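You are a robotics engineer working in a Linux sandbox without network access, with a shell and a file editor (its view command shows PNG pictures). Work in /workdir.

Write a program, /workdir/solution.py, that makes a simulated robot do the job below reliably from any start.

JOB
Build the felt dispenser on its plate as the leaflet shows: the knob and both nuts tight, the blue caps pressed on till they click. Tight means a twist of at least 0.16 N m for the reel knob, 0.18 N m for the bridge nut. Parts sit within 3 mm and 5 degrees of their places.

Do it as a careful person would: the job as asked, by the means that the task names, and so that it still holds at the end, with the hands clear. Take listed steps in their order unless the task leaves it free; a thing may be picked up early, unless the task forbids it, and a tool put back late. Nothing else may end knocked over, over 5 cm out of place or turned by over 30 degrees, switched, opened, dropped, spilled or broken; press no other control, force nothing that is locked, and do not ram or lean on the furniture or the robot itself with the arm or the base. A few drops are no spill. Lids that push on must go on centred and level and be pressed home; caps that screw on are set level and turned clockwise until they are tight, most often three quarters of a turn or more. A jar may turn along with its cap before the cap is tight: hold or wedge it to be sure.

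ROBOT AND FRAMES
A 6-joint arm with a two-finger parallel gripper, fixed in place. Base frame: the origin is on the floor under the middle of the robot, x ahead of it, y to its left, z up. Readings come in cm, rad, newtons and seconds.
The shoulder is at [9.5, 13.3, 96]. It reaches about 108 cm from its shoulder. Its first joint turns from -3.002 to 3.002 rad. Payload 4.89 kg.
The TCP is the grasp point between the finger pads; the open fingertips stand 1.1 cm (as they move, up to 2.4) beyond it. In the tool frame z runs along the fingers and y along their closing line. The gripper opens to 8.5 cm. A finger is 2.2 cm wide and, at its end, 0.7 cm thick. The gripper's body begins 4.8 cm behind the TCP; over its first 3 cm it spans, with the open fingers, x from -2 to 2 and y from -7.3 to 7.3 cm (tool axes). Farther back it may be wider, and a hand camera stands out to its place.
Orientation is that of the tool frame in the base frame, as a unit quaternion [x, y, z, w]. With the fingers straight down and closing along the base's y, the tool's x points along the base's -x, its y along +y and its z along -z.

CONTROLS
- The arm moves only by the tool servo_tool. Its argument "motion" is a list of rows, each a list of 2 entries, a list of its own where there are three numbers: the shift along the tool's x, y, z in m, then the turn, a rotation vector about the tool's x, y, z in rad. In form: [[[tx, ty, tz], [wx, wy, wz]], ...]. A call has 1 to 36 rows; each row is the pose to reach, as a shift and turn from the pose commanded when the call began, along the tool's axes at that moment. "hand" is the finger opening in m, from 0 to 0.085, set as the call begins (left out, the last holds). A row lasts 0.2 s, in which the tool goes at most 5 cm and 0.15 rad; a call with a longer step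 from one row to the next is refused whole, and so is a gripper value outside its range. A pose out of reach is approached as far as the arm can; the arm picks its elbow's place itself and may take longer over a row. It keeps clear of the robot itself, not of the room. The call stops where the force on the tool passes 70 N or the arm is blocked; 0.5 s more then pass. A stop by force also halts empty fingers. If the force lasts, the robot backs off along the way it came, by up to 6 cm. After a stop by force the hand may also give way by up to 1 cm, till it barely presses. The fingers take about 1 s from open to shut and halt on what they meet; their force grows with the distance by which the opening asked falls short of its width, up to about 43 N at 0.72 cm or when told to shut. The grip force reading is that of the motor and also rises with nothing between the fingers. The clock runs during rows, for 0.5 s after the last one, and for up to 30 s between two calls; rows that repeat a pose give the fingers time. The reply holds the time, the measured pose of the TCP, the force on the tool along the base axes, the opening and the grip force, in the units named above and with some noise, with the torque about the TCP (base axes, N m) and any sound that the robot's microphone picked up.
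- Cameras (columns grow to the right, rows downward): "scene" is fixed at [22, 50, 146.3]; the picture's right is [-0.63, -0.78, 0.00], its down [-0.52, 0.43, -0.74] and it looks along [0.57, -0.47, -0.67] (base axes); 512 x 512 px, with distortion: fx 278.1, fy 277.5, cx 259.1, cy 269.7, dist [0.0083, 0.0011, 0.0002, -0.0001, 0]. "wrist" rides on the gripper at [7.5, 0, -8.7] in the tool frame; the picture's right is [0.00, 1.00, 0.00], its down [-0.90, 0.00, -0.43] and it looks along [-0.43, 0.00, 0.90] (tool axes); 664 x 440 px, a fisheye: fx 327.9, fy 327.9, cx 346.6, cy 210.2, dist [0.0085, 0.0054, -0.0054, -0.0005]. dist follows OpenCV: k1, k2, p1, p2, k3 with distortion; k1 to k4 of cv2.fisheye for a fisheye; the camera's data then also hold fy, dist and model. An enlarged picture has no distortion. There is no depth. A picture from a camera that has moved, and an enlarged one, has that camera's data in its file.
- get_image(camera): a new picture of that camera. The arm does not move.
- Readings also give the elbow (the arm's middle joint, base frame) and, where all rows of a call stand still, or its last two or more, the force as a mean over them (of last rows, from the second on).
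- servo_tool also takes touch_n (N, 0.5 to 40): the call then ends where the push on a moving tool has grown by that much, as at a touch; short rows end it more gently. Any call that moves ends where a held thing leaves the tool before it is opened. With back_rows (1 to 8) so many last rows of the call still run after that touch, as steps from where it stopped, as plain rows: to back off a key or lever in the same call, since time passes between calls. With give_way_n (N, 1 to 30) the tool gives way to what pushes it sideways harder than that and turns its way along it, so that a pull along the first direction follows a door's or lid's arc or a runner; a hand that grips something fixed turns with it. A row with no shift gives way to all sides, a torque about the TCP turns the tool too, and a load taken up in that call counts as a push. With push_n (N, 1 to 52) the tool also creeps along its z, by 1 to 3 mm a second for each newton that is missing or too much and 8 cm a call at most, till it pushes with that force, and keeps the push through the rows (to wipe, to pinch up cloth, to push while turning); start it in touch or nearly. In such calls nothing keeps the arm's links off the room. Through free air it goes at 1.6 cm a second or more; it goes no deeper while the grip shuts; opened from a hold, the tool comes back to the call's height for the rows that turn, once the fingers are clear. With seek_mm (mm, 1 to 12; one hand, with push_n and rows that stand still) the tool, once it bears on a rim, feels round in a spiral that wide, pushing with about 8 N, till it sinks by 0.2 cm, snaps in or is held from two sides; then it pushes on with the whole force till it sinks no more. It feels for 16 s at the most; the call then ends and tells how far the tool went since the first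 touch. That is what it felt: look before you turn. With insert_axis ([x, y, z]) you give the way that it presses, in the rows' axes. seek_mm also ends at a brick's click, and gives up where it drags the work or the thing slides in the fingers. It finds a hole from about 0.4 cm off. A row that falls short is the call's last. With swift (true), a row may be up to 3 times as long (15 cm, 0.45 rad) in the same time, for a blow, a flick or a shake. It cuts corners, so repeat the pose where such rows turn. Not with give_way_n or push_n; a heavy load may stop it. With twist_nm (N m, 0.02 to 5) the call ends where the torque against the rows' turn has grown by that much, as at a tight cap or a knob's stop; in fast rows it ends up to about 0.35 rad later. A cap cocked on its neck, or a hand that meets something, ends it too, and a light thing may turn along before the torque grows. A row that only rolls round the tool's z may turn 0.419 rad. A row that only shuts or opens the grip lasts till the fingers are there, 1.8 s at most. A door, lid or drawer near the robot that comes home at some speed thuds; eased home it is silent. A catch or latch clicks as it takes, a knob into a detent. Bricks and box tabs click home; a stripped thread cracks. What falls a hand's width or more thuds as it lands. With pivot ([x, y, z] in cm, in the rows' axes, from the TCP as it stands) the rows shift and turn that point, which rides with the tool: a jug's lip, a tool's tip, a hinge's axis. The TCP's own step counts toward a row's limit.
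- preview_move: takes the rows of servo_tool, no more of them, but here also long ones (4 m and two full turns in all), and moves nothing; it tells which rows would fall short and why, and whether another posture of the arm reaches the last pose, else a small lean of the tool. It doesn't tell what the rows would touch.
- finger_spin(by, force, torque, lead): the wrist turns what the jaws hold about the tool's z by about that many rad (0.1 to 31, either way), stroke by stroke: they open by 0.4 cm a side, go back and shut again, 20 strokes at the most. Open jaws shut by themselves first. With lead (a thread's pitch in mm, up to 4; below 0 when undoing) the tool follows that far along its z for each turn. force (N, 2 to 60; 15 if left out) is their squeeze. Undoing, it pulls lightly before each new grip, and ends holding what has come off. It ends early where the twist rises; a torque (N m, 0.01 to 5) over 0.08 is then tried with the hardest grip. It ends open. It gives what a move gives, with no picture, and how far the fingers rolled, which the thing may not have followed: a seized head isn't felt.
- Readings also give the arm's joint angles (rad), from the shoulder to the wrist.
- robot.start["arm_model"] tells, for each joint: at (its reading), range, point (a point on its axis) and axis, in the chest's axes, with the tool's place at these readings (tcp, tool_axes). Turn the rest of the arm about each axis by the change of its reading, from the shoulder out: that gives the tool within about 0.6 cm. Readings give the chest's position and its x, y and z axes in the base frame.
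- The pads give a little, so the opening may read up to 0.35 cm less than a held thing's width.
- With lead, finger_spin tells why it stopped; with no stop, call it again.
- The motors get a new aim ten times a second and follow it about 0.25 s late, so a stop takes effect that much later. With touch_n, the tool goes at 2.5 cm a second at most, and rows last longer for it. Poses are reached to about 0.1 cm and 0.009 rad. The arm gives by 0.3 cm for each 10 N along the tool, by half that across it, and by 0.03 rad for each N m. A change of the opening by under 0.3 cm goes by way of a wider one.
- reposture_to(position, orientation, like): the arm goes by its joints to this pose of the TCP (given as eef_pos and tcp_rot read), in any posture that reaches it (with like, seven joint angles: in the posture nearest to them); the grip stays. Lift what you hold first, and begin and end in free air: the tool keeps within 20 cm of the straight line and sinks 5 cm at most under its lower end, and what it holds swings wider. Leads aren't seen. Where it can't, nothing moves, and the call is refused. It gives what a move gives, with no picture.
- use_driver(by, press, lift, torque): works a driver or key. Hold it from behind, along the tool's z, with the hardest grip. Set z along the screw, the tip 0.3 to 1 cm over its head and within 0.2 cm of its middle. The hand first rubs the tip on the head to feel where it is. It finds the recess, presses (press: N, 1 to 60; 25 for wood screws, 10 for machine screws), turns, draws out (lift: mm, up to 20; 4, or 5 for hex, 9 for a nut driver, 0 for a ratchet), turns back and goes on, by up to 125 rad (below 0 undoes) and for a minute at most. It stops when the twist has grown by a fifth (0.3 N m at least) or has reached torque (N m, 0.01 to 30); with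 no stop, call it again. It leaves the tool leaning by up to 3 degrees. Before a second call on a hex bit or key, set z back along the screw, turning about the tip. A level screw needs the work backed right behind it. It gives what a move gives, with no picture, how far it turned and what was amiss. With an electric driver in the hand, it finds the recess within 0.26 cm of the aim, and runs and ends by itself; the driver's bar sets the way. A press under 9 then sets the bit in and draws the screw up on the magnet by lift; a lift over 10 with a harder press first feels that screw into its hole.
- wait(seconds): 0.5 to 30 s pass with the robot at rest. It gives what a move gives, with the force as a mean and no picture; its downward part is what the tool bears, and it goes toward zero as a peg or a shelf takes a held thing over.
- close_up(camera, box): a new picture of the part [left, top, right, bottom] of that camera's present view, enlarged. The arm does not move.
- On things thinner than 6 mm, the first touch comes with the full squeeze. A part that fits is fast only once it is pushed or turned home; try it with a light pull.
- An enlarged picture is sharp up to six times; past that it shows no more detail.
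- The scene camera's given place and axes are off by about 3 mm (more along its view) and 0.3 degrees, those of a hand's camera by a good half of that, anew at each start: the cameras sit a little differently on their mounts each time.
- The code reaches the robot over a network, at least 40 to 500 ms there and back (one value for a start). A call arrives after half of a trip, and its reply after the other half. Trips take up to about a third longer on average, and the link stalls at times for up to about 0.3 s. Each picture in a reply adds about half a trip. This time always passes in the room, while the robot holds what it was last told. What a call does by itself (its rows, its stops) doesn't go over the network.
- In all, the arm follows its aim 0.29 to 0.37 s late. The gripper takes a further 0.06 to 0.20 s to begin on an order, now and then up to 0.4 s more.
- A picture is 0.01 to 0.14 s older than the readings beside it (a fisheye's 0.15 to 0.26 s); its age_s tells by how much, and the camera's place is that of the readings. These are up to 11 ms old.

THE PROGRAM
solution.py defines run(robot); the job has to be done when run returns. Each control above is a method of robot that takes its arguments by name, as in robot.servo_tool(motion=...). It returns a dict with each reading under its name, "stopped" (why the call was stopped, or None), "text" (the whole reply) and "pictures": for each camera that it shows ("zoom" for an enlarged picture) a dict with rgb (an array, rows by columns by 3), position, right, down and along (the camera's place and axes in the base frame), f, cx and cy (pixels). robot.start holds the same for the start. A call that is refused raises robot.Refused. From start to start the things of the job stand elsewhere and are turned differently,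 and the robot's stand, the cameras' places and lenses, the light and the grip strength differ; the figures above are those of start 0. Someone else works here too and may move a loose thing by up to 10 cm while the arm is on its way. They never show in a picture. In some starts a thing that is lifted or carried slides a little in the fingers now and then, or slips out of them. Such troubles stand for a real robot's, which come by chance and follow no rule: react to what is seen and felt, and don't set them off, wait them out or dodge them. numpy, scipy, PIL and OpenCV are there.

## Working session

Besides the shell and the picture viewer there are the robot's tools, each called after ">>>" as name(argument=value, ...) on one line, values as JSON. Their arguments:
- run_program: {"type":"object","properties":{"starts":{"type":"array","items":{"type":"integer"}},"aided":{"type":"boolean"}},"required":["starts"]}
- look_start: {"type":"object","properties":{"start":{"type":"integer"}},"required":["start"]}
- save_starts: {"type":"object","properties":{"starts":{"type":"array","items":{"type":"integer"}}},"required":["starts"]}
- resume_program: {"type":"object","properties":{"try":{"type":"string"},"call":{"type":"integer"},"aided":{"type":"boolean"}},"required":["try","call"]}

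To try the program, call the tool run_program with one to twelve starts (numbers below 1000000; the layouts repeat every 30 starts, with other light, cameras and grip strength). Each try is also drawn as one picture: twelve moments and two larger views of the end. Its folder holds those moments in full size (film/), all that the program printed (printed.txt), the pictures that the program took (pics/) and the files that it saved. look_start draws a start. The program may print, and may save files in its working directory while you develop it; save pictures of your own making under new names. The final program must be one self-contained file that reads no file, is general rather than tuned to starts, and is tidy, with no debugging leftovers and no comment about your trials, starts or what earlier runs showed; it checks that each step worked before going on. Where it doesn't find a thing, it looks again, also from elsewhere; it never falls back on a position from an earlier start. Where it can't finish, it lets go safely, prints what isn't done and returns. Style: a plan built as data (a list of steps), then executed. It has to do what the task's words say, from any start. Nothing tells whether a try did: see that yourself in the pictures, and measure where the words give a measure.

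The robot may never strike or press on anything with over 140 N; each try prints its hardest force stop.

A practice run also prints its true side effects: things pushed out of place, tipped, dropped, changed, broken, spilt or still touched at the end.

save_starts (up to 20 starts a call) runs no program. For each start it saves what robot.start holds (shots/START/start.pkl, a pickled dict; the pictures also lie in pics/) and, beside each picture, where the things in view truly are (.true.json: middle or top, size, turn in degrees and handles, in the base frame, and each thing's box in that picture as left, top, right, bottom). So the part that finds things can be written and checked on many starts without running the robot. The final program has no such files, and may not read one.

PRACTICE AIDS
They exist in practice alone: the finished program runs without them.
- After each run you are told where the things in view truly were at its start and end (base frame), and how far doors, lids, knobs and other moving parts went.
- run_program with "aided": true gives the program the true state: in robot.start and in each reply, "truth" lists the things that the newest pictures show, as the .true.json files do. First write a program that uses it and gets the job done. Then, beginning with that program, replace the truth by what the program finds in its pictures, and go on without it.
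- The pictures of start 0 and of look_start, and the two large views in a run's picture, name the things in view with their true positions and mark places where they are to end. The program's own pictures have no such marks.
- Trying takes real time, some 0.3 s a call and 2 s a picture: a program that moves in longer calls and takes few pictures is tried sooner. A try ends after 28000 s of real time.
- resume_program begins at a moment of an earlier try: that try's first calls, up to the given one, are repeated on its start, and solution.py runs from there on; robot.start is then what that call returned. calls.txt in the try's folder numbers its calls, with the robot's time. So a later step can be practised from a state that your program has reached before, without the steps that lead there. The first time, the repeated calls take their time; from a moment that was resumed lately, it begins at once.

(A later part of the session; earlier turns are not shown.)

```bash
cd /workdir && cat src/30_parts.py src/35_fallen.py
```

```text
# --------------------------------------------------------------------------
# The parts. Their frames: origin under the bore, z along it.
# --------------------------------------------------------------------------

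def drum(radius, low, high, at=(0, 0)):
    t = np.arange(24) * np.pi / 12
    ring = np.c_[at[0] + radius * np.cos(t), at[1] + radius * np.sin(t)]
    return np.vstack([np.c_[ring, np.full(24, z)] for z in (low, high)])


def block(x, y, z):
    return np.array([(a, b, c) for a in x for b in y for c in z], float)


def solid_edges(solid, eye):
    """The rims and outlines of a drum, or the long edges of a block."""
    low, high = solid.min(0), solid.max(0)
    if len(solid) == 8:
        return np.vstack([line((low[0] + 1, y, z), (high[0], y, z), 10) for _, y, z in solid[:4]])
    edges = [flanks(eye, high[0], low[2] + 0.12, high[2] - 0.12, count=int(4 * (high[2] - low[2])))]
    return np.vstack(edges + [rim(eye, high[0] - 0.02, z, count=int(12 + 10 * high[0])) for z in (low[2], high[2])])


def is_inside(solid, points):
    low, high = solid.min(0) + 0.025, solid.max(0) - 0.025
    within = np.all((points > low) & (points < high), -1)
    return within if len(solid) == 8 else within & (np.hypot(points[..., 0], points[..., 1]) < high[0])


def star(eye):
    t = np.linspace(0, 2 * np.pi, 48, endpoint=False)
    r, slope = 1.6 + 0.14 * np.cos(6 * t), -0.84 * np.sin(6 * t)
    c, s = np.cos(t), np.sin(t)
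    near = c * eye[0] + s * eye[1] > 0
    return np.c_[r * c, r * s, np.where(near, 1.65, 2.65), slope * c - r * s, slope * s + r * c, 0 * t]


def rail(eye, x, half_width, height, count):
    """The long edges of a bar along x: both on top, and the lower one that faces the eye."""
    edges = [line((x[0], y, height), (x[1], y, height), count) for y in (-half_width, half_width)]
    if abs(eye[1]) > half_width + 0.15 * eye[2]:
        y = np.sign(eye[1]) * half_width
        edges.append(line((x[0], y, 0), (x[1], y, 0), count))
    return np.vstack(edges)


def pawl_arm(eye):
    return np.vstack([rail(eye, (1.4, 4.2), 0.4, 0.8, 14), line((4.7, 0.4, 0.8), (5.07, -0.18, 0.8), 3)])


def bar_outline(eye):
    return np.vstack([rail(eye, (-7.4, 7.4), 1.2, 1.2, 24)]
                     + [line((x, -1.0, 1.2), (x, 1.0, 1.2), 5) for x in (-7.6, 7.6)]
                     + [rim(eye, 0.47, 1.2, 0, (x, 0), 16) for x in (-6.2, -1.65, 1.65, 6.2)])


class Kind(namedtuple("Kind", "name colour solids rims sides outline period width tips bore ends",
                      defaults=((), None, 0.0, 0.0, 0.0, 0.43, None))):
    """A sort of part.

    solids: its convex pieces; rims (radius, z, half), sides (radius, z, z) and outline: its
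    edges; period: the turn after which it looks the same (0 if round); width: what the fingers
    close on; tips: how high over its foot the fingertips stop; bore: the radius of the hole there;
    ends: if top and foot look nearly alike, the radii of the rims on each.
    """

    @property
    def height(self):
        return max(solid[:, 2].max() for solid in self.solids)

    @property
    def radius(self):
        return max(np.hypot(solid[:, 0], solid[:, 1]).max() for solid in self.solids)

    def edges(self, eye):
        """Points and tangents of the edges that show from a place in the part's frame."""
        if eye[2] - self.height > 0.35 * np.hypot(eye[0], eye[1]):
            return np.vstack([rim(eye, *r) for r in self.rims] + [flanks(eye, *s) for s in self.sides]
                             + ([self.outline(eye)] if self.outline else []))
        edges = np.vstack([solid_edges(solid, eye) for solid in self.solids]
                          + [rim(eye, self.bore, 0, count=20)] * int(eye[2] < -0.3 * np.hypot(eye[0], eye[1])))
        rays = edges[:, None, :3] + unit(eye - edges[:, :3])[:, None] * np.geomspace(0.1, 4, 10)[:, None]
        return edges[~np.any([is_inside(solid, rays).any(1) for solid in self.solids], 0)]


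RATCHET = Kind("ratchet wheel", "grey", [drum(2.8, 0, 0.8), drum(1.3, 0.8, 2.0)],
               [(1.3, 2.0), (0.63, 2.0), (1.3, 0.82, 1)], [(1.3, 1.0, 1.8)], width=2.6, tips=1.1, bore=0.63)
PAWL = Kind("pawl", "yellow", [drum(0.9, 0, 2.8), block((0, 4.9), (-0.4, 0.4), (0, 0.8))],
            [(0.43, 2.8), (0.9, 2.68), (0.9, 0.06, 1)], [(0.9, 1.0, 2.5)], pawl_arm,
            period=2 * np.pi, width=1.8, tips=1.1)
FLANGE = Kind("reel flange", "red", [drum(4.4, 0, 0.3), drum(1.2, 0.3, 2.6)],
              [(0.63, 2.6), (1.2, 2.46), (4.4, 0.3, -1), (4.38, 0.25, 1), (1.2, 0.38, 1)],
              [(1.2, 0.6, 2.2)], width=2.4, tips=0.9, bore=0.63)
FELT = Kind("felt reel", "white", [drum(2.9, 0, 2.2)],
            [(1.26, 2.2), (2.9, 2.13), (2.9, 0.05, 1)], [(2.9, 0.3, 1.9)],
            width=5.8, tips=0.5, bore=1.26, ends=((1.26, 2.83), (1.34, 2.86)))
KNOB = Kind("reel knob", "grey", [drum(1.62, 1.5, 2.9), drum(0.95, 0, 1.5)],
            [(0.6, 2.9)], outline=star, period=np.pi / 3, width=3.3, tips=1.3, bore=0.5)
PINCH = Kind("pinch roller", "black", [drum(1.5, 0, 3.0)],
             [(0.43, 3.0), (1.5, 2.89, -1), (1.5, 0.06, 1)], [(1.5, 0.3, 2.7)],
             width=3.0, tips=1.0, ends=((0.43, 1.4), (0.51, 1.46)))
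KNURLED = Kind("knurled roller", "brass", [drum(1.48, 0, 3.0)],
               [(0.43, 3.0), (1.4, 3.0), (1.46, 0.03, 1)], [(1.48, 0.3, 2.7)],
               width=3.0, tips=1.0, ends=((0.43, 1.4), (1.47,)))
SPACER = Kind("spacer", "steel", [drum(0.9, 0, 5.0)],
              [(0.43, 5.0), (0.9, 4.88), (0.9, 0.12, 1)], [(0.9, 0.5, 4.6)],
              width=1.8, tips=2.8, ends=((0.43, 0.8), (0.51, 0.86)))
BAR = Kind("bridge bar", "orange", [block((-7.6, 7.6), (-1.2, 1.2), (0, 1.2))],
           [], outline=bar_outline, period=np.pi, width=2.4, tips=0.3)
NUT = Kind("bridge nut", "steel", [drum(1.28, 0.7, 2.0), drum(0.9, 0, 0.7)],
           [(0.43, 2.0), (1.2, 2.0), (1.27, 0.79, 1)], [(1.28, 0.9, 1.7)], width=2.6, tips=0.6)
GUIDE = Kind("guide roller", "white", [drum(1.55, 0, 3.0)],
             [(0.53, 3.0), (1.59, 2.94), (1.6, 0.06, 1)], [(1.4, 0.6, 1.6)],
             width=3.0, tips=1.0, bore=0.53, ends=((0.53, 1.55), (0.61, 1.56)))
CAP = Kind("axle cap", "blue", [drum(0.9, 0.03, 1.5), drum(0.74, 1.5, 1.7)],
           [(0.7, 1.7), (0.9, 1.5, 1), (0.9, 0.11, 1)], [(0.9, 0.2, 1.3)],
           width=1.8, tips=0.45, bore=0.4, ends=((0.7,), (0.41, 0.8)))
KINDS = (RATCHET, PAWL, FLANGE, FELT, KNOB, PINCH, KNURLED, SPACER, BAR, NUT, GUIDE, CAP)

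# Ranges of lightness, greenness and warmth, as logarithms against the bench's colour.
COLOURS = {
    "bench": ((-1.1, 0.45), (-0.065, 0.09), (-0.15, 0.17)),
    "black": ((-9, 0.1), (-0.3, -0.075), (-0.15, 0.3)),
    "grey": ((-9, 0.6), (-0.3, -0.075), (-0.15, 0.3)),
    "steel": ((-0.9, 9), (-0.3, -0.06), (-0.1, 0.25)),
    "white": ((0.1, 9), (-0.3, -0.06), (-0.1, 0.3)),
    "brass": ((-1.2, 9), (-0.15, 0.25), (0.22, 0.75)),
    "yellow": ((-0.5, 9), (0.02, 0.5), (0.3, 1.4)),
    "orange": ((-1.0, 9), (-0.33, -0.05), (0.65, 9)),
    "red": ((-1.2, 9), (-9, -0.3), (0.35, 9)),
    "blue": ((-1.2, 9), (-0.5, 0.0), (-9, -0.25)),
}


def colour_match(log, colour):
    """From 0 to 1: how well colours, taken against the bench's, fit a named one."""
    features = (log.mean(-1), greenness(log), log[..., 0] - log[..., 2])
    match = np.ones(log.shape[:-1], np.float32)
    for value, (low, high), soft in zip(features, COLOURS[colour], (0.3, 0.04, 0.08)):
        match *= np.clip(np.minimum(value - low, high - value) / soft + 0.5, 0, 1)
    return match


def alike(one, other):
    """Whether two sorts of part can be mistaken for each other by their colours."""
    return all(a[0] <= b[1] and b[0] <= a[1] for a, b in zip(COLOURS[one.colour], COLOURS[other.colour]))


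def paint(view, solids, corner=(0, 0), shape=None):
    """The mask of convex solids in a picture, or in a window of it."""
    mask = np.zeros(shape or view.rgb.shape[:2], np.uint8)
    for solid in solids:
        uv = np.clip(view.project(solid) - corner, -3000, 3000)
        cv2.fillConvexPoly(mask, cv2.convexHull(np.round(uv * 8).astype(np.int32)), 1, shift=3)
    return mask


def grown(mask, pixels):
    return (cv2.distanceTransform(1 - mask, cv2.DIST_L2, 3) <= pixels).astype(np.uint8)


def covered(view, solids, pixels):
    """The mask of these solids and of the fingers in a picture of the hand camera."""
    return grown(paint(view, hand_solids(view.given * CAMERA_ON_TOOL.inv(), view.opening + 0.1) + list(solids)), pixels)


def hit_level(view, uv, height):
    """Where the ray through a pixel of an undistorted picture meets a level plane."""
    ray = view.camera.R @ [(uv[0] - view.picture["cx"]) / view.f, (uv[1] - view.picture["cy"]) / view.f, 1]
    return view.camera.p + ray * (height - view.camera.p[2]) / ray[2]


class Sighting(namedtuple("Sighting", "kind pose score")):
    """A part as it was seen, and how sure that is."""

    @property
    def standing(self):
        return self.pose.tilt < 0.1

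    @property
    def lying(self):
        return self.pose.tilt > 1.0

    @property
    def upside_down(self):
        return self.pose.tilt > 2.4

    @property
    def middle(self):
        return self.pose(up(self.kind.height / 2))

    @property
    def solids(self):
        return [self.pose(solid) for solid in self.kind.solids]

    @property
    def end_for_end(self):
        return self._replace(pose=self.pose.nudged([0, 0, self.kind.height, np.pi, 0, 0]))


class Colours:
    """An enlarged picture sorted by colour; `hidden` solids count neither way."""

    def __init__(self, view, bench, hidden):
        self.view = view
        self.log = cv2.GaussianBlur(view.log, (0, 0), 0.8) - bench
        self.known = (1 - covered(view, hidden, 2)).astype(np.float32)
        self.maps = {}

    def __getitem__(self, colour):
        if colour not in self.maps:
            self.maps[colour] = colour_match(self.log, colour) * self.known
        return self.maps[colour]

    def slide(self, kind, pose, reach):
        """Slides a part's outline over the picture: the best score and the pose that has it."""
        view = self.view
        solids = [pose(solid) for solid in kind.solids]
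        uv = view.project(np.vstack(solids))
        middle = np.vstack(solids).mean(0)
        scale = view.px_per_cm(middle)
        shift, border = int(reach * scale) + 1, int(0.45 * scale) + 2
        corner = np.floor(uv.min(0)).astype(int) - border
        size = np.ceil(uv.max(0)).astype(int) + border - corner
        if size.max() > 900:
            return Sighting(kind, pose, 0.0)
        shape = (size[1], size[0])
        whole = paint(view, solids, corner, shape)
        body = whole
        if kind.colour == "steel":  # its sides mirror the bench
            body = paint(view, [pose(drum(kind.radius - 0.04, kind.height - 0.15, kind.height))], corner, shape)
        ring = (grown(whole, border - 1) - grown(whole, 0.05 * scale)).astype(np.float32)
        bores = [pose(drum(r, z, z)) for r, z, *_ in kind.rims[:1]]
        body = (body * (1 - paint(view, bores, corner, shape))).astype(np.float32)

        def mean_over(image, stencil):
            window = cv2.warpAffine(image, np.c_[np.eye(2), shift - corner], tuple(size + 2 * shift))
            return cv2.matchTemplate(window, stencil, cv2.TM_CCORR) / max(stencil.sum(), 1)

        inside = mean_over(self[kind.colour], body) / np.maximum(mean_over(self.known, body), 0.8)
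        seen = np.maximum(mean_over(self.known, ring), 0.5)
        clear = 1 - mean_over(self[kind.colour], ring) / seen
        bench = mean_over(self["bench"], ring) / seen
        score = inside**2 * clear * np.clip(bench / 0.6, 0, 1)
        row, column = np.unravel_index(score.argmax(), score.shape)
        moved = hit_level(view, view.project(middle) + (column - shift, row - shift), middle[2]) - middle
        return Sighting(kind, pose.shifted(moved), float(score.max()))

    def seeds(self, kind, level):
        """Places and directions of patches that have a part's colour and about its size."""
        view, match = self.view, self[kind.colour]
        scale = view.px_per_cm(hit_level(view, np.array(match.shape[::-1]) / 2, level))
        size = min(kind.radius, 1.0 if kind.period > 2 else 9) * scale
        if kind.period > 2:
            labels, _ = ndimage.label(ndimage.binary_opening(match > 0.5))
            for label in np.flatnonzero(np.bincount(labels.ravel())[1:] > 2 * size**2) + 1:
                pixels = np.argwhere(labels == label)[::7, ::-1]
                points = np.array([hit_level(view, uv, level + 1) for uv in pixels[:: len(pixels) // 200 + 1]])
                axis = np.linalg.eigh(np.cov(points[:, :2].T))[1][:, 1]
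                yield points.mean(0), np.arctan2(axis[1], axis[0])
            return
        shrink = max(size / 4, 1)
        small = cv2.resize(match, None, fx=1 / shrink, fy=1 / shrink, interpolation=cv2.INTER_AREA)
        blob = (cv2.GaussianBlur(small, (0, 0), 0.7 * size / shrink)
                - cv2.GaussianBlur(small, (0, 0), 1.6 * size / shrink))
        peaks = np.argwhere((blob == ndimage.maximum_filter(blob, 7)) & (blob > 0.17))
        for peak in sorted(peaks, key=lambda p: -blob[tuple(p)])[:14]:
            top = kind.height if kind.colour == "steel" else kind.height / 2
            yield hit_level(view, (peak[::-1] + 0.5) * shrink, level + top), 0.0

    def find(self, kind, level):
        """Sightings of upright parts of one kind that stand on a level."""
        for point, yaw in self.seeds(kind, level):
            turns = [yaw] if kind.period < 2 else yaw + np.arange(0, kind.period, np.pi)
            tries = []
            for turn in turns:
                pose = Pose([point[0], point[1], level], rot_z(turn))
                tries.append(self.slide(kind, pose.nudged([-1.2 * (kind is PAWL), 0, 0, 0, 0, 0]), 1.2))
            best = max(tries, key=lambda s: s.score)
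            if best.score < 0.15:
                continue
            for step in (0.2, 0.1, 0.05, 0.025) if kind.period > 2 else ():
                best = max([best] + [self.slide(kind, best.pose.nudged([0, 0, 0, 0, 0, turn]), 0.5)
                                     for turn in (-step, step)], key=lambda s: s.score)
            yield self.slide(kind, best.pose, 0.3)


def fit_part(views, kind, pose, freedom, spreads=(0.15, 0.07, 0.035, 0.02), hidden=()):
    """Lays a part's edges on pictures; gives its pose and the share of edges met."""
    first, prior, share = pose, np.maximum(freedom, 1e-6), 0.0
    masks = [covered(view, hidden, 3) for view in views]
    scale = max(view.px_per_cm(pose.p) for view in views)
    for spread in spreads:
        parts = []
        for view, mask in zip(views, masks):
            edges = kind.edges(pose.inv()(view.camera.p))
            uv = view.project(pose(edges[:, :3]))
            shown = view.inside(uv, 3) & (sample(mask, uv) == 0)
            if shown.mean() < 0.35:
                continue
            edges = edges[shown]
            _, normal, place, weight = find_edges(view, pose(edges[:, :3]), edges[:, 3:] @ pose.R.T,
                                                  max(4, 2.5 * spread * scale))
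            parts.append((pixel_jacobian(view, edges[:, :3], normal, pose), place, weight,
                          np.full(len(edges), scale)))
        if not parts:
            return pose, 0.0
        gone = first.inv() * pose
        start = np.r_[gone.p, Rotation.from_matrix(gone.R).as_rotvec()]
        step, met = settle(*map(np.concatenate, zip(*parts)), prior, start, [spread, spread / 2])
        pose, share = pose.nudged(step), float(met.mean())
    return pose, share


def plate_solids(plate):
    w, d = PLATE_HALF
    solids = [block((-w - 0.15, w + 0.15), (-d - 0.15, d + 0.15), (-1.0, 0))]
    solids += [block((10.45 * x, 13.35 * x), (d * y, 10.5 * y), (-PLATE_ABOVE_BENCH, -1.0))
               for x in (-1, 1) for y in (-1, 1)]
    solids += [drum(post.radius + 0.1, 0, post.height + 0.1, post.at) for post in POSTS.values()]
    return [plate(solid) for solid in solids]
# --------------------------------------------------------------------------
# Parts that have fallen, and may lie any way, on the bench or on the plate
# --------------------------------------------------------------------------

def rest_turns(kind, leaning):
    """Rotations in which a part may come to rest on a level; with `leaning`, also against an edge."""
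    def around(tilt, count, span=2 * np.pi, roll=0.0):
        return [rot_z(yaw) @ rot_of([0, tilt, 0]) @ rot_z(roll) for yaw in np.arange(count) * span / count]

    if kind is BAR:
        return around(0, 32, np.pi) + around(0.3, 64) * leaning
    if kind is PAWL:
        return around(0, 32) + around(np.pi / 2, 32, roll=1.47) + around(np.pi / 2, 32, roll=-1.47)
    turns = around(0, 1) + (around(0.35, 8) + around(0.65, 12)) * leaning
    if kind.radius < 2 or kind.ends:
        turns += around(np.pi / 2, 10, np.pi) + (around(0.95, 16) + around(1.25, 20)) * leaning
    if kind.radius < 2 and not kind.ends:
        turns += around(-np.pi / 2, 10, np.pi) + around(np.pi, 1)
    return turns


def resting(kind, turn, point):
    """A part so turned, with its middle over a point and its lowest edge at that point's height."""
    part = Sighting(kind, Pose([0, 0, 0], turn), 0.0)
    return part.pose.shifted(point - [*part.middle[:2], np.vstack(part.solids)[:, 2].min()])


class Outlines:
    """An enlarged picture's edges, sorted by direction; `hidden` solids count as half seen."""
    BINS, PAD = 8, 300

    def __init__(self, view, kind, hidden):
        self.view, self.kind = view, kind
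        slopes = [cv2.Sobel(view.log, -1, dx, 1 - dx, scale=1 / 8) for dx in (1, 0)]
        x, y = [np.dstack([s.mean(-1), np.sqrt(3) * (s - s.mean(-1, keepdims=True))]) for s in slopes]
        xx, yy, xy = (x * x).sum(-1), (y * y).sum(-1), (x * y).sum(-1)
        strength = np.clip((np.sqrt(xx + yy) - 0.01) / 0.035, 0, 1)
        direction = np.arctan2(2 * xy, xx - yy)
        maps = np.array([cv2.dilate(strength * np.maximum(np.cos(direction - angle), 0)**4, np.ones((3, 3)))
                         for angle in np.arange(self.BINS) * 2 * np.pi / self.BINS], np.float32)
        maps -= 0.5 * np.roll(maps, self.BINS // 2, 0)
        bench = bench_colour(view)
        colour = np.ones(strength.shape) if bench is None else colour_match(view.log - bench, kind.colour)
        maps = np.where(covered(view, hidden, 2), 0.2, [*maps, colour]).astype(np.float32)
        self.maps = np.pad(maps, ((0, 0), (self.PAD,) * 2, (self.PAD,) * 2))
        self.inner = np.vstack([0.5 * (solid[::4 if len(solid) > 8 else 1] + solid.mean(0)) for solid in kind.solids])

    def scores(self, pose, shift):
        """How well the part fits when its picture is moved by up to `shift` pixels, in steps of two."""
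        view = self.view
        edges = self.kind.edges(pose.inv()(view.camera.p))[::2]
        uv = view.project(pose(edges[:, :3]))
        du, dv = (view.project(pose(edges[:, :3] + 0.01 * edges[:, 3:])) - uv).T
        bins = np.round(np.arctan2(du, -dv) / np.pi * self.BINS).astype(int) % self.BINS
        side = 2 * shift + 1

        def mean_over(layers, pixels):
            corners = np.clip(np.round(pixels).astype(int) + self.PAD - shift, 0, np.array(self.maps.shape[:0:-1]) - side)
            return np.mean([self.maps[k, v:v + side:2, u:u + side:2] for k, (u, v) in zip(layers, corners)], 0)

        colour = mean_over(itertools.repeat(self.BINS), view.project(pose(self.inner)))
        return mean_over(bins, uv) * np.clip(colour / (0.5 if self.kind.colour == "steel" else 0.8), 0.15, 1)

    def guesses(self, point, reach, leaning):
        """For each way to rest, the best place within reach of a point; the best first."""
        view, found = self.view, []
        shift = min(int(reach * view.px_per_cm(point)), self.PAD // 2)
        u, v = np.clip(view.project(point).astype(int) + self.PAD - shift, 0, None)
        if self.maps[-1, v:v + 2 * shift, u:u + 2 * shift].max(initial=0) < 0.5:
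            return found
        for turn in rest_turns(self.kind, leaning):
            part = Sighting(self.kind, resting(self.kind, turn, point), 0.0)
            scores = self.scores(part.pose, shift)
            place = 2 * np.array(np.unravel_index(scores.argmax(), scores.shape)[::-1]) - shift
            moved = hit_level(view, view.project(part.middle) + place, part.middle[2]) - part.middle
            found.append(Sighting(self.kind, part.pose.shifted(moved), float(scores.max())))
        return sorted(found, key=lambda s: -s.score)


def ground_gap(thing, plate):
    """How high a part is over the plate or the bench, where it is nearest to them."""
    shape = plate.inv()(np.vstack(thing.solids))
    over_plate = (abs(shape[:, :2]) < np.array(PLATE_HALF) - 0.4).all(1) & (shape[:, 2] > -1.0)
    return (shape[:, 2] + PLATE_ABOVE_BENCH * ~over_plate).min()


def fit_fallen(views, rough, levels, hidden, plate):
    """A part near a rough sighting, found in any position from two pictures; the best fit."""
    kind, best = rough.kind, rough._replace(score=0.0)
    outlines = [Outlines(view, kind, hidden) for view in views]
    for first, second in itertools.permutations(outlines):
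        guesses = [guess for z in levels for guess in first.guesses(np.r_[rough.middle[:2], z], 3.0, True)]
        for guess in [rough] + sorted(guesses, key=lambda s: -s.score)[:10]:
            ray = unit(first.view.camera.p - guess.middle)
            poses = [guess.pose.shifted(nearer * ray) for nearer in np.arange(-0.5, 8, 0.25)]
            pose = max(poses, key=lambda pose: second.scores(pose, 2).max())
            pose, share = fit_part(views, kind, pose, [0.4, 0.4, 0.4, 0.2, 0.2, 0.2 * (kind.period > 0)],
                                   (0.25, 0.15, 0.08, 0.05), hidden)
            fit = Sighting(kind, pose, np.sqrt(share * max(min(o.scores(pose, 2).max() for o in outlines), 0)))
            if fit.score > best.score and ground_gap(fit, plate) > -0.45:
                best = fit
    if kind.ends and best.pose.tilt > np.pi / 2:
        best = best.end_for_end
    turn = rot_z(best.pose.yaw) if best.pose.tilt < 0.15 else best.pose.R
    settled = best._replace(pose=Pose(best.middle - turn @ up(kind.height / 2), turn))
    gap = ground_gap(settled, plate)
    return settled._replace(pose=settled.pose.shifted(up(-gap))) if gap < 0.45 else best


def shows_foot(view, thing):
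    """Whether the end that was taken for a part's top has the countersunk bore of its foot."""
    kind, pose = thing.kind, thing.pose
    if not kind.ends or unit(view.camera.p - pose(up(kind.height))) @ pose.R[:, 2] < 0.7:
        return False
    top, foot = (fit_part([view], kind._replace(rims=[(radius, kind.height) for radius in radii], sides=()),
                          pose, [0.1, 0.1, 0.03, 0, 0, 0], (0.05, 0.025, 0.012))[1] for radii in kind.ends)
    DBG(" ends", round(top, 2), round(foot, 2))
    return foot > max(0.72 * top, 0.48)
```

```bash
cd /workdir && cat src/40_hand.py src/50_arm.py dev/dbg.py dev/e3.py
```

```text
# --------------------------------------------------------------------------
# The hand's shape, and what is in its way
# --------------------------------------------------------------------------

LEAFLET_HALF_WIDTH, LEAFLET_DEPTH, LEAFLET_HEIGHT = 20.8, 14.9, 25.9


def tip_reach(opening):
    """How far the fingertips stand beyond the TCP."""
    return 2.42 - 5.715 + np.sqrt(5.715**2 - (opening / 2 - 0.5)**2)


def hand_boxes(opening):
    """Rows of x range, |y| range and lowest z in the tool frame; the boxes go on upward."""
    y, tip = opening / 2, tip_reach(opening)
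    return np.array([(-1.1, 1.1, y, y + 0.8, tip),
                     (-1.1, 1.1, y, y + 1.5, tip - 1.3),
                     (-1.5, 1.5, y, y + 3.0, tip - 3.6),
                     (-2.0, 2.0, y, min(y + 4.5, 7.3), tip - 5.7),
                     (-2.0, 2.0, 0, 7.3, -4.8),
                     (-3.8, 3.8, 0, 4.5, -7.8),
                     (2.0, 10.5, 0, 1.8, -7.6),
                     (-6.0, 6.0, 0, 6.0, -14.0)])


def hand_corners(boxes):
    return np.vstack([block((x0, x1), (-y1, y1), (z,)) for x0, x1, _, y1, z in boxes])


def hand_solids(tcp, opening):
    """The parts of the hand that its own camera sees."""
    return [tcp(block((x0, x1), (side * y0, side * y1), (-6.0, z)))
            for x0, x1, y0, y1, z in hand_boxes(opening)[:5] for side in (-1, 1)]


def clearance(tcp, boxes, points):
    """The least distance between the hand's boxes and obstacle points."""
    points = tcp.inv()(points)
    points = points[(abs(points[:, 0]) < 13) & (abs(points[:, 1]) < 10) & (points[:, 2] < boxes[:, 4].max() + 2)]
    if not len(points):
        return 2.0
    x, y, z = points.T[:, :, None]
    dx = np.maximum(np.maximum(boxes[:, 0] - x, x - boxes[:, 1]), 0)
    dy = np.maximum(np.maximum(boxes[:, 2] - abs(y), abs(y) - boxes[:, 3]), 0)
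    return float(np.sqrt((dx**2 + dy**2 + np.maximum(z - boxes[:, 4], 0)**2).min()))


def skin(solids, pitch=0.7):
    """Points on the tops and sides of convex solids, taken as upright prisms."""
    points = [np.zeros((0, 3))]
    for solid in solids:
        hull = cv2.convexHull(solid[:, :2].astype(np.float32))[:, 0].astype(float)
        ahead = np.roll(hull, -1, 0)
        grid = np.stack(np.meshgrid(*[np.arange(low, high, pitch) for low, high
                                      in zip(hull.min(0), hull.max(0))]), -1).reshape(-1, 1, 2)
        side = (ahead - hull)[:, 0] * (grid - hull)[..., 1] - (ahead - hull)[:, 1] * (grid - hull)[..., 0]
        inner = grid[(side >= 0).all(1) | (side <= 0).all(1), 0]
        border = np.vstack([np.linspace(a, b, int(np.linalg.norm(b - a) / pitch) + 1, endpoint=False)
                            for a, b in zip(hull, ahead)])
        low, high = solid[:, 2].min(), solid[:, 2].max()
        layers = [(inner, high), (border, high)]
        layers += [(border[::2], z) for z in np.linspace(low, high, int(high - low) + 1, endpoint=False)]
        points += [np.c_[flat, np.full(len(flat), z)] for flat, z in layers]
    return np.vstack(points)


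def leaflet_points(leaflet):
    x, t = np.meshgrid(np.linspace(-1, 1, 30) * (LEAFLET_HALF_WIDTH + 0.5), np.linspace(0, 1, 22))
    face = np.c_[x.ravel(), LEAFLET_DEPTH * t.ravel() - 0.3, LEAFLET_HEIGHT * t.ravel() + 0.3]
    return leaflet(np.vstack([face, face[::3] * [1, 1.3, 0.01]]))


class BenchMap:
    """The bench top as several pictures show it from above."""
    CELL = 0.5

    def __init__(self, views, frame):
        self.frame = frame
        sums = 0
        for view in views:
            colour = bench_colour(view)
            log, seen, self.points = map_from_above(view, frame, (75, 50), self.CELL)
            if colour is not None:
                sums = sums + seen * np.array([np.ones(seen.shape), colour_match(log - colour, "bench"),
                                               colour_match(log - colour, "white")])
        self.green, self.white = (sums[1:] / np.maximum(sums[0], 1)).astype(np.float32)
        self.outline = cv2.convexHull(
            self.points[ndimage.binary_opening(self.green > 0.6, iterations=3)][:, :2].astype(np.float32))

    @property
    def ends(self):
        """How far the bench goes to the left and to the right."""
        along = (self.outline[:, 0] - self.frame.p[:2]) @ self.frame.R[:2, 0]
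        return along.min(), along.max()

    def depth_inside(self, point):
        return cv2.pointPolygonTest(self.outline, (float(point[0]), float(point[1])), True)

    def leaflet(self):
        """The pose of the middle of the leaflet's lower edge, y pointing to its back, or None."""
        x, y = np.meshgrid(*[np.arange(-26, 26.1, self.CELL)] * 2)
        best = (0.25, None)
        for yaw in np.radians(np.arange(-50, 51, 2.0)):
            u, v = x * np.cos(yaw) + y * np.sin(yaw), y * np.cos(yaw) - x * np.sin(yaw)
            sheet = (abs(u) < LEAFLET_HALF_WIDTH) & (v > 0) & (v < 2)
            around = (abs(u) < LEAFLET_HALF_WIDTH + 4) & (v > -2) & (v < 2) & ~sheet
            score = (cv2.filter2D(self.white, -1, sheet / sheet.sum())
                     * cv2.filter2D(self.green, -1, around / around.sum()))
            if score.max() > best[0]:
                best = (score.max(), Pose(self.points.reshape(-1, 3)[score.argmax()],
                                          self.frame.R @ rot_z(yaw)))
        return best[1]
# --------------------------------------------------------------------------
# The arm. A heading is the level direction in which the hand camera looks.
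# --------------------------------------------------------------------------

FINGERS_DOWN = np.diag([-1.0, 1.0, -1.0])
CAMERA_ON_TOOL = Pose([7.5, 0, -8.7], Rotation.from_matrix(
    [[0, -0.9028, -0.43], [1, 0, 0], [0, -0.43, 0.9028]]).as_matrix())
CLEAR_ROW = 128
WRIST_RANGE = 2.6


def tool_pose(position, heading, pitch=0.0):
    return Pose(position, rot_z(heading) @ rot_of([0, -pitch, 0]) @ FINGERS_DOWN)


def bearing(position):
    return float(np.arctan2(position[1], position[0]))


def heading_of(pose):
    """The tool's heading, counted the way the wrist reaches it."""
    centre = bearing(pose.p) - 0.2
    return centre + wrap(np.arctan2(-pose.R[0, 1], pose.R[1, 1]) - centre)


def wrist_turn(pose):
    """How far the wrist is turned from the middle of its range, counterclockwise from above."""
    return heading_of(pose) - bearing(pose.p) + 0.2


def backed(pose, distance):
    """The tool's pose, drawn back along the fingers."""
    return pose.nudged([0, 0, -distance, 0, 0, 0])


def between(start, end, step=4.2, turn=0.13):
    """Poses on the way from one to another; the wrist turns within its range."""
    h0, h1 = heading_of(start), heading_of(end)
    lean0 = rot_z(-h0) @ start.R
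    lean = Rotation.from_matrix(rot_z(-h1) @ end.R @ lean0.T).as_rotvec()
    count = int(np.ceil(max(np.linalg.norm(end.p - start.p) / step,
                            np.hypot(h1 - h0, np.linalg.norm(lean)) / turn, 1e-6)))
    return [Pose(start.p + t * (end.p - start.p), rot_z(h0 + t * (h1 - h0)) @ rot_of(t * lean) @ lean0)
            for t in np.arange(1, count + 1) / count]


class Reach:
    """How far the arm can stretch, from the robot's own model of it."""

    def __init__(self, start):
        model = start["arm_model"]
        base, shoulder, _, elbow, wrist, cross, flange = np.array(model["point"], float)
        side = np.array(model["axis"][1], float)

        def in_plane(v):
            return np.linalg.norm(v - (v @ side) * side)

        self.base = base + start["chest position"]
        self.length = in_plane(elbow - shoulder) + in_plane(wrist - elbow)
        self.aside = (cross - base) @ side
        along = np.array(model["tool_axes"][2], float)
        self.hand = (np.array(model["tcp"]) - cross) @ along
        self.link = np.linalg.norm(np.cross(flange - cross, along))

    def wrist(self, pose):
        """Where the forearm ends at this pose of the tool."""
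        along = pose.R[:, 2]
        cross = pose.p - self.hand * along - self.base
        turn = bearing(cross) - np.arcsin(min(self.aside / max(np.hypot(*cross[:2]), 1e-6), 1))
        side = np.array([-np.sin(turn), np.cos(turn), 0])
        return self.base + cross - self.aside * side - self.link * unit(np.cross(along, side))

    def spare(self, pose):
        """How much further the upper arm and forearm could stretch at this pose."""
        return self.length - 1.2 - np.linalg.norm(self.wrist(pose) - self.base)

    def limited(self, pose):
        """The pose, drawn in toward the robot as far as it has to be."""
        for _ in range(4):
            lack = -self.spare(pose)
            if lack > 0:
                pose = pose.shifted(-1.1 * lack * unit((pose.p - self.base) * [1, 1, 0]))
        return pose


class Arm:
    """The robot's controls, with poses in the base frame as the hand camera gives it."""

    def __init__(self, robot):
        self.robot = robot
        self.lens = robot.start["pictures"]["wrist"]
        self.reach = Reach(robot.start)
        self.mount = Pose([0, 0, 0])
        self.offset = np.zeros(3)
        self.twist = np.eye(3)
        self.heard = ""
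        self.note(robot.start)
        self.align(self.lens)

    def note(self, reply):
        self.reply = reply
        self.reading = Pose(reply["eef_pos"], Rotation.from_quat(reply["tcp_rot"]).as_matrix())
        self.opening = float(reply["opening"])
        self.force = np.array(reply["wrist_force"], float)
        self.heard += " ".join(line for line in reply["text"].splitlines() if line.startswith("heard"))
        return reply

    @property
    def tcp(self):
        return Pose(self.reading.p + self.offset, self.twist @ self.reading.R)

    def align(self, picture):
        """Ties the pose readings to the hand camera's place."""
        tcp = View(picture).given * CAMERA_ON_TOOL.inv()
        self.offset = tcp.p - self.reading.p
        self.twist = tcp.R @ self.reading.R.T

    def follow(self, poses, **options):
        """Runs through poses, one a row; stops at the first call that is stopped."""
        base = self.tcp
        for first in range(0, len(poses), 36):
            steps = [base.inv() * pose for pose in poses[first:first + 36]]
            rows = [[(step.p / 100).tolist(), Rotation.from_matrix(step.R).as_rotvec().tolist()]
                    for step in steps]
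            if self.note(self.robot.servo_tool(motion=rows, **options))["stopped"]:
                break
            base = base * steps[-1]
        return self.reply

    def move(self, *goals, step=4.2, rest=2, opening=None, **options):
        poses = [self.tcp]
        for goal in goals:
            poses += [self.reach.limited(pose) for pose in between(poses[-1], goal, step)]
        if opening is not None:
            options["hand"] = float(np.clip(opening, 0, 8.5)) / 100
        return self.follow(poses[1:] + poses[-1:] * rest, **options)

    def wide_view(self):
        picture = self.robot.get_image(camera="wrist")["pictures"]["wrist"]
        self.align(picture)
        return View(picture, self.mount)

    def close_view(self, point, radius):
        """An enlarged picture of a ball of that radius around a point."""
        camera = self.tcp * CAMERA_ON_TOOL
        lens = View(self.lens)
        height, width = lens.rgb.shape[:2]
        half = np.clip(lens.f * np.arctan2(radius, np.linalg.norm(point - camera.p)), 55, height // 2 - 1)
        u, v = np.clip(lens.project(point, camera), half, [width - half, height - half])
        box = [int(u - half), int(v - half), int(u + half), int(v + half)]
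        picture = self.robot.close_up(camera="wrist", box=box)["pictures"]["zoom"]
        self.align(picture)
        return View(picture, self.mount, self.opening)

    def viewpoint(self, point, distance, heading, pitch=0.0):
        """The tool's pose that sees a point clear of the fingers; it leans if the point is far."""
        ray = unit(np.array([0, np.tan((CLEAR_ROW - self.lens["cy"]) / self.lens["f"]), 1]))
        for extra in np.arange(0, 0.7, 0.05):
            facing = heading + min(extra / 0.15, 1) * wrap(bearing(point) - heading)
            camera = tool_pose([0, 0, 0], facing, pitch + extra) * CAMERA_ON_TOOL
            pose = tool_pose(point - distance * (camera.R @ ray) - camera.p, facing, pitch + extra)
            if self.reach.spare(pose) > 0:
                break
        return pose

    def set_fingers(self, opening):
        return self.follow([self.tcp], hand=float(np.clip(opening, 0, 8.5)) / 100)

    def holds(self, width):
        return self.opening > width - 0.6 and "left the tool" not in (self.reply["stopped"] or "")

    def home_in(self, goal, tolerance=0.05, tries=3):
        """Moves to a pose and corrects what the arm misses it by."""
        for _ in range(tries):
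            miss = goal.inv() * self.tcp
            if np.linalg.norm(miss([0, 0, 3.0])[:2]) < tolerance and abs(miss.p[2]) < 2 * tolerance:
                break
            self.move(goal, rest=1)


import pickle as _pk, time as _tm, traceback as _tb
_KEPT=[]; _LOG=open('dbg.txt','w'); _R=[None,0,0]; _SN={}
def DBG(*a): print(f'[{_R[1]} {_R[2]:.0f}s]',*a,file=_LOG,flush=True)
def KEEP(*a): _KEPT.append((_R[1],)+a)
def TEXT(r):
    skip=('time','eef_pos','tcp_rot','wrist_force','opening','gripper_force','joint angles','elbow','joints allow','chest','mean force','ft_torque','stopped')
    return ((r['stopped'] or '').replace('; the commanded pose now lies on the row\'s line, as far along as the tool got','')+''.join(' | '+l for l in r['text'].split('\n') if l and not l.startswith(skip)))
def _plain(x):
    if isinstance(x,Pose): return ('Pose',x.p,x.R)
    if isinstance(x,Kind): return ('Kind',x.name)
    if isinstance(x,Sighting): return ('Sighting',[_plain(y) for y in x])
    if isinstance(x,(BenchMap,Reach)): return (type(x).__name__,_plain(x.__dict__))
    if isinstance(x,dict): return {k:_plain(v) for k,v in x.items()}
    if isinstance(x,list): return [_plain(v) for v in x]
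    return x
def _back(x):
    if isinstance(x,tuple) and x and isinstance(x[0],str):
        if x[0]=='Pose': return Pose(*x[1:])
        if x[0]=='Kind': return [k for k in KINDS if k.name==x[1]][0]
        if x[0]=='Sighting': return Sighting(*_back(x[1]))
        if x[0] in('BenchMap','Reach'):
            o=object.__new__(globals()[x[0]]); o.__dict__.update(_back(x[1])); return o
    if isinstance(x,dict): return {k:_back(v) for k,v in x.items()}
    if isinstance(x,list): return [_back(v) for v in x]
    return x
def SNAP(b):
    c={k:v for k,v in b.cell.__dict__.items() if k!='arm'}
    a={k:v for k,v in b.arm.__dict__.items() if k in('lens','reach','mount','offset','twist')}
    _SN[_R[1]]=(_plain(c),_plain(a)); DBG('--- step',len(b.cell.built))
class _Spy:
    def __init__(s,r): s._r=r; s.start=r.start; s.Refused=r.Refused
    def __getattr__(s,n):
        f=getattr(s._r,n)
        def g(**k):
            r=f(**k); _R[1]+=1; _R[2]=r.get('time',_R[2])
            t=TEXT(r) if n=='servo_tool' else ''
            if n=='servo_tool' and t and 'changed by as much' not in t and 'push_n' not in k: DBG('      ~',{a:b for a,b in k.items() if a!='motion'},t)
            return r
        return g
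_run=run
def run(robot):
    t=_tm.process_time(); w=_tm.time()
    try: _run(_Spy(robot))
    except Exception: DBG(_tb.format_exc())
    finally:
        DBG('cpu',round(_tm.process_time()-t),'wall',round(_tm.time()-w)); _pk.dump(_KEPT,open('kept.pkl','wb')); _pk.dump(_SN,open('snap.pkl','wb'))

def _trial(robot):
    b=Builder(robot); arm,cell=b.arm,b.cell; cell.explore()
    rng=np.random.default_rng(int(robot.start['eef_pos'][0]*1000)+7)
    def scene(kind): return [t for t in robot.get_image(camera='scene').get('truth',[]) if t['name']==kind.name]
    state={'drop':False,'t':None}
    bring=b.bring
    def dropping(step):
        if not state['drop']:
            if state['skip']: b.set_aside(); raise Unfinished('OK (not installed)')
            return bring(step)
        state['drop']=False; kind=step.kind
        others=[np.array(t['centre']) for t in scene(kind) if np.linalg.norm(np.array(t['centre'])-arm.tcp.p)>4.5]
        goal=b.best_placing(step,b.held.pose,cell.obstacles())[1].shifted(up(step.entry-step.seat+1))
        shape=b.held.pose(np.vstack(kind.solids))
        boxes=np.vstack([hand_boxes(arm.opening),(shape[:,0].min(),shape[:,0].max(),0,abs(shape[:,1]).max(),shape[:,2].max())])
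        r,a=cell.route(goal,boxes,3.0,0); way=r+a
        k=int(rng.integers(max(len(r),2),max(len(way)-3,len(r)+2)))
        arm.move(*way[:k],step=3.15,rest=0)
        arm.move(*way[k:k+3],step=3.15,opening=kind.width+0.8); arm.set_fingers(0)
        robot.wait(seconds=2)
        ts=[t for t in scene(kind) if all(np.linalg.norm(np.array(t['centre'])-o)>0.7 for o in others)]
        state['t']=ts[0] if ts else None
        DBG('DROP',kind.name,*((cell.plate.inv()(np.array(ts[0]['centre'])).round(1),'tilt',ts[0].get('tilt')) if ts else ('unlisted',)))
        if ts and ts[0]['centre'][2]<60: b.held=None; raise Unfinished('floor')
        raise Lost
    b.bring=dropping
    for i,step in enumerate(PLAN):
        SNAP(b); kind=step.kind
        state['drop']=rng.random()<(0.35 if kind in(RATCHET,FLANGE,FELT) else 0.7); state['t']=None; dropped=state['drop']
        state['skip']=not all(any(np.allclose(s.pose.p,b.seat_of(o).p) for s in cell.built) for o in PLAN[:i] if o.place==step.place or (kind in(BAR,NUT) and o.kind in(SPACER,BAR)))
        if step.finish=='screw': state['skip']=True
        if state['skip'] and not dropped: continue
        try:
            b.carry_out(step)
            if dropped: DBG('RESULT OK')
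        except (Unfinished,robot.Refused) as e:
            DBG('RESULT',kind.name,e)
            if b.held: b.withdraw()
            if 'OK' not in str(e) and 'floor' not in str(e):
                for t in scene(kind):
                    c=np.array(t['centre']); DBG('  truth',cell.plate.inv()(c).round(1),t.get('tilt'))
                    if c[2]>60 and (t.get('tilt',0)>10 or c[2]>77): cell.fixed=np.vstack([cell.fixed,skin([Pose(c)(drum(min(kind.radius,4),-1,1.2))])])
_run=_trial
Cell.wanted=lambda self: KINDS
```

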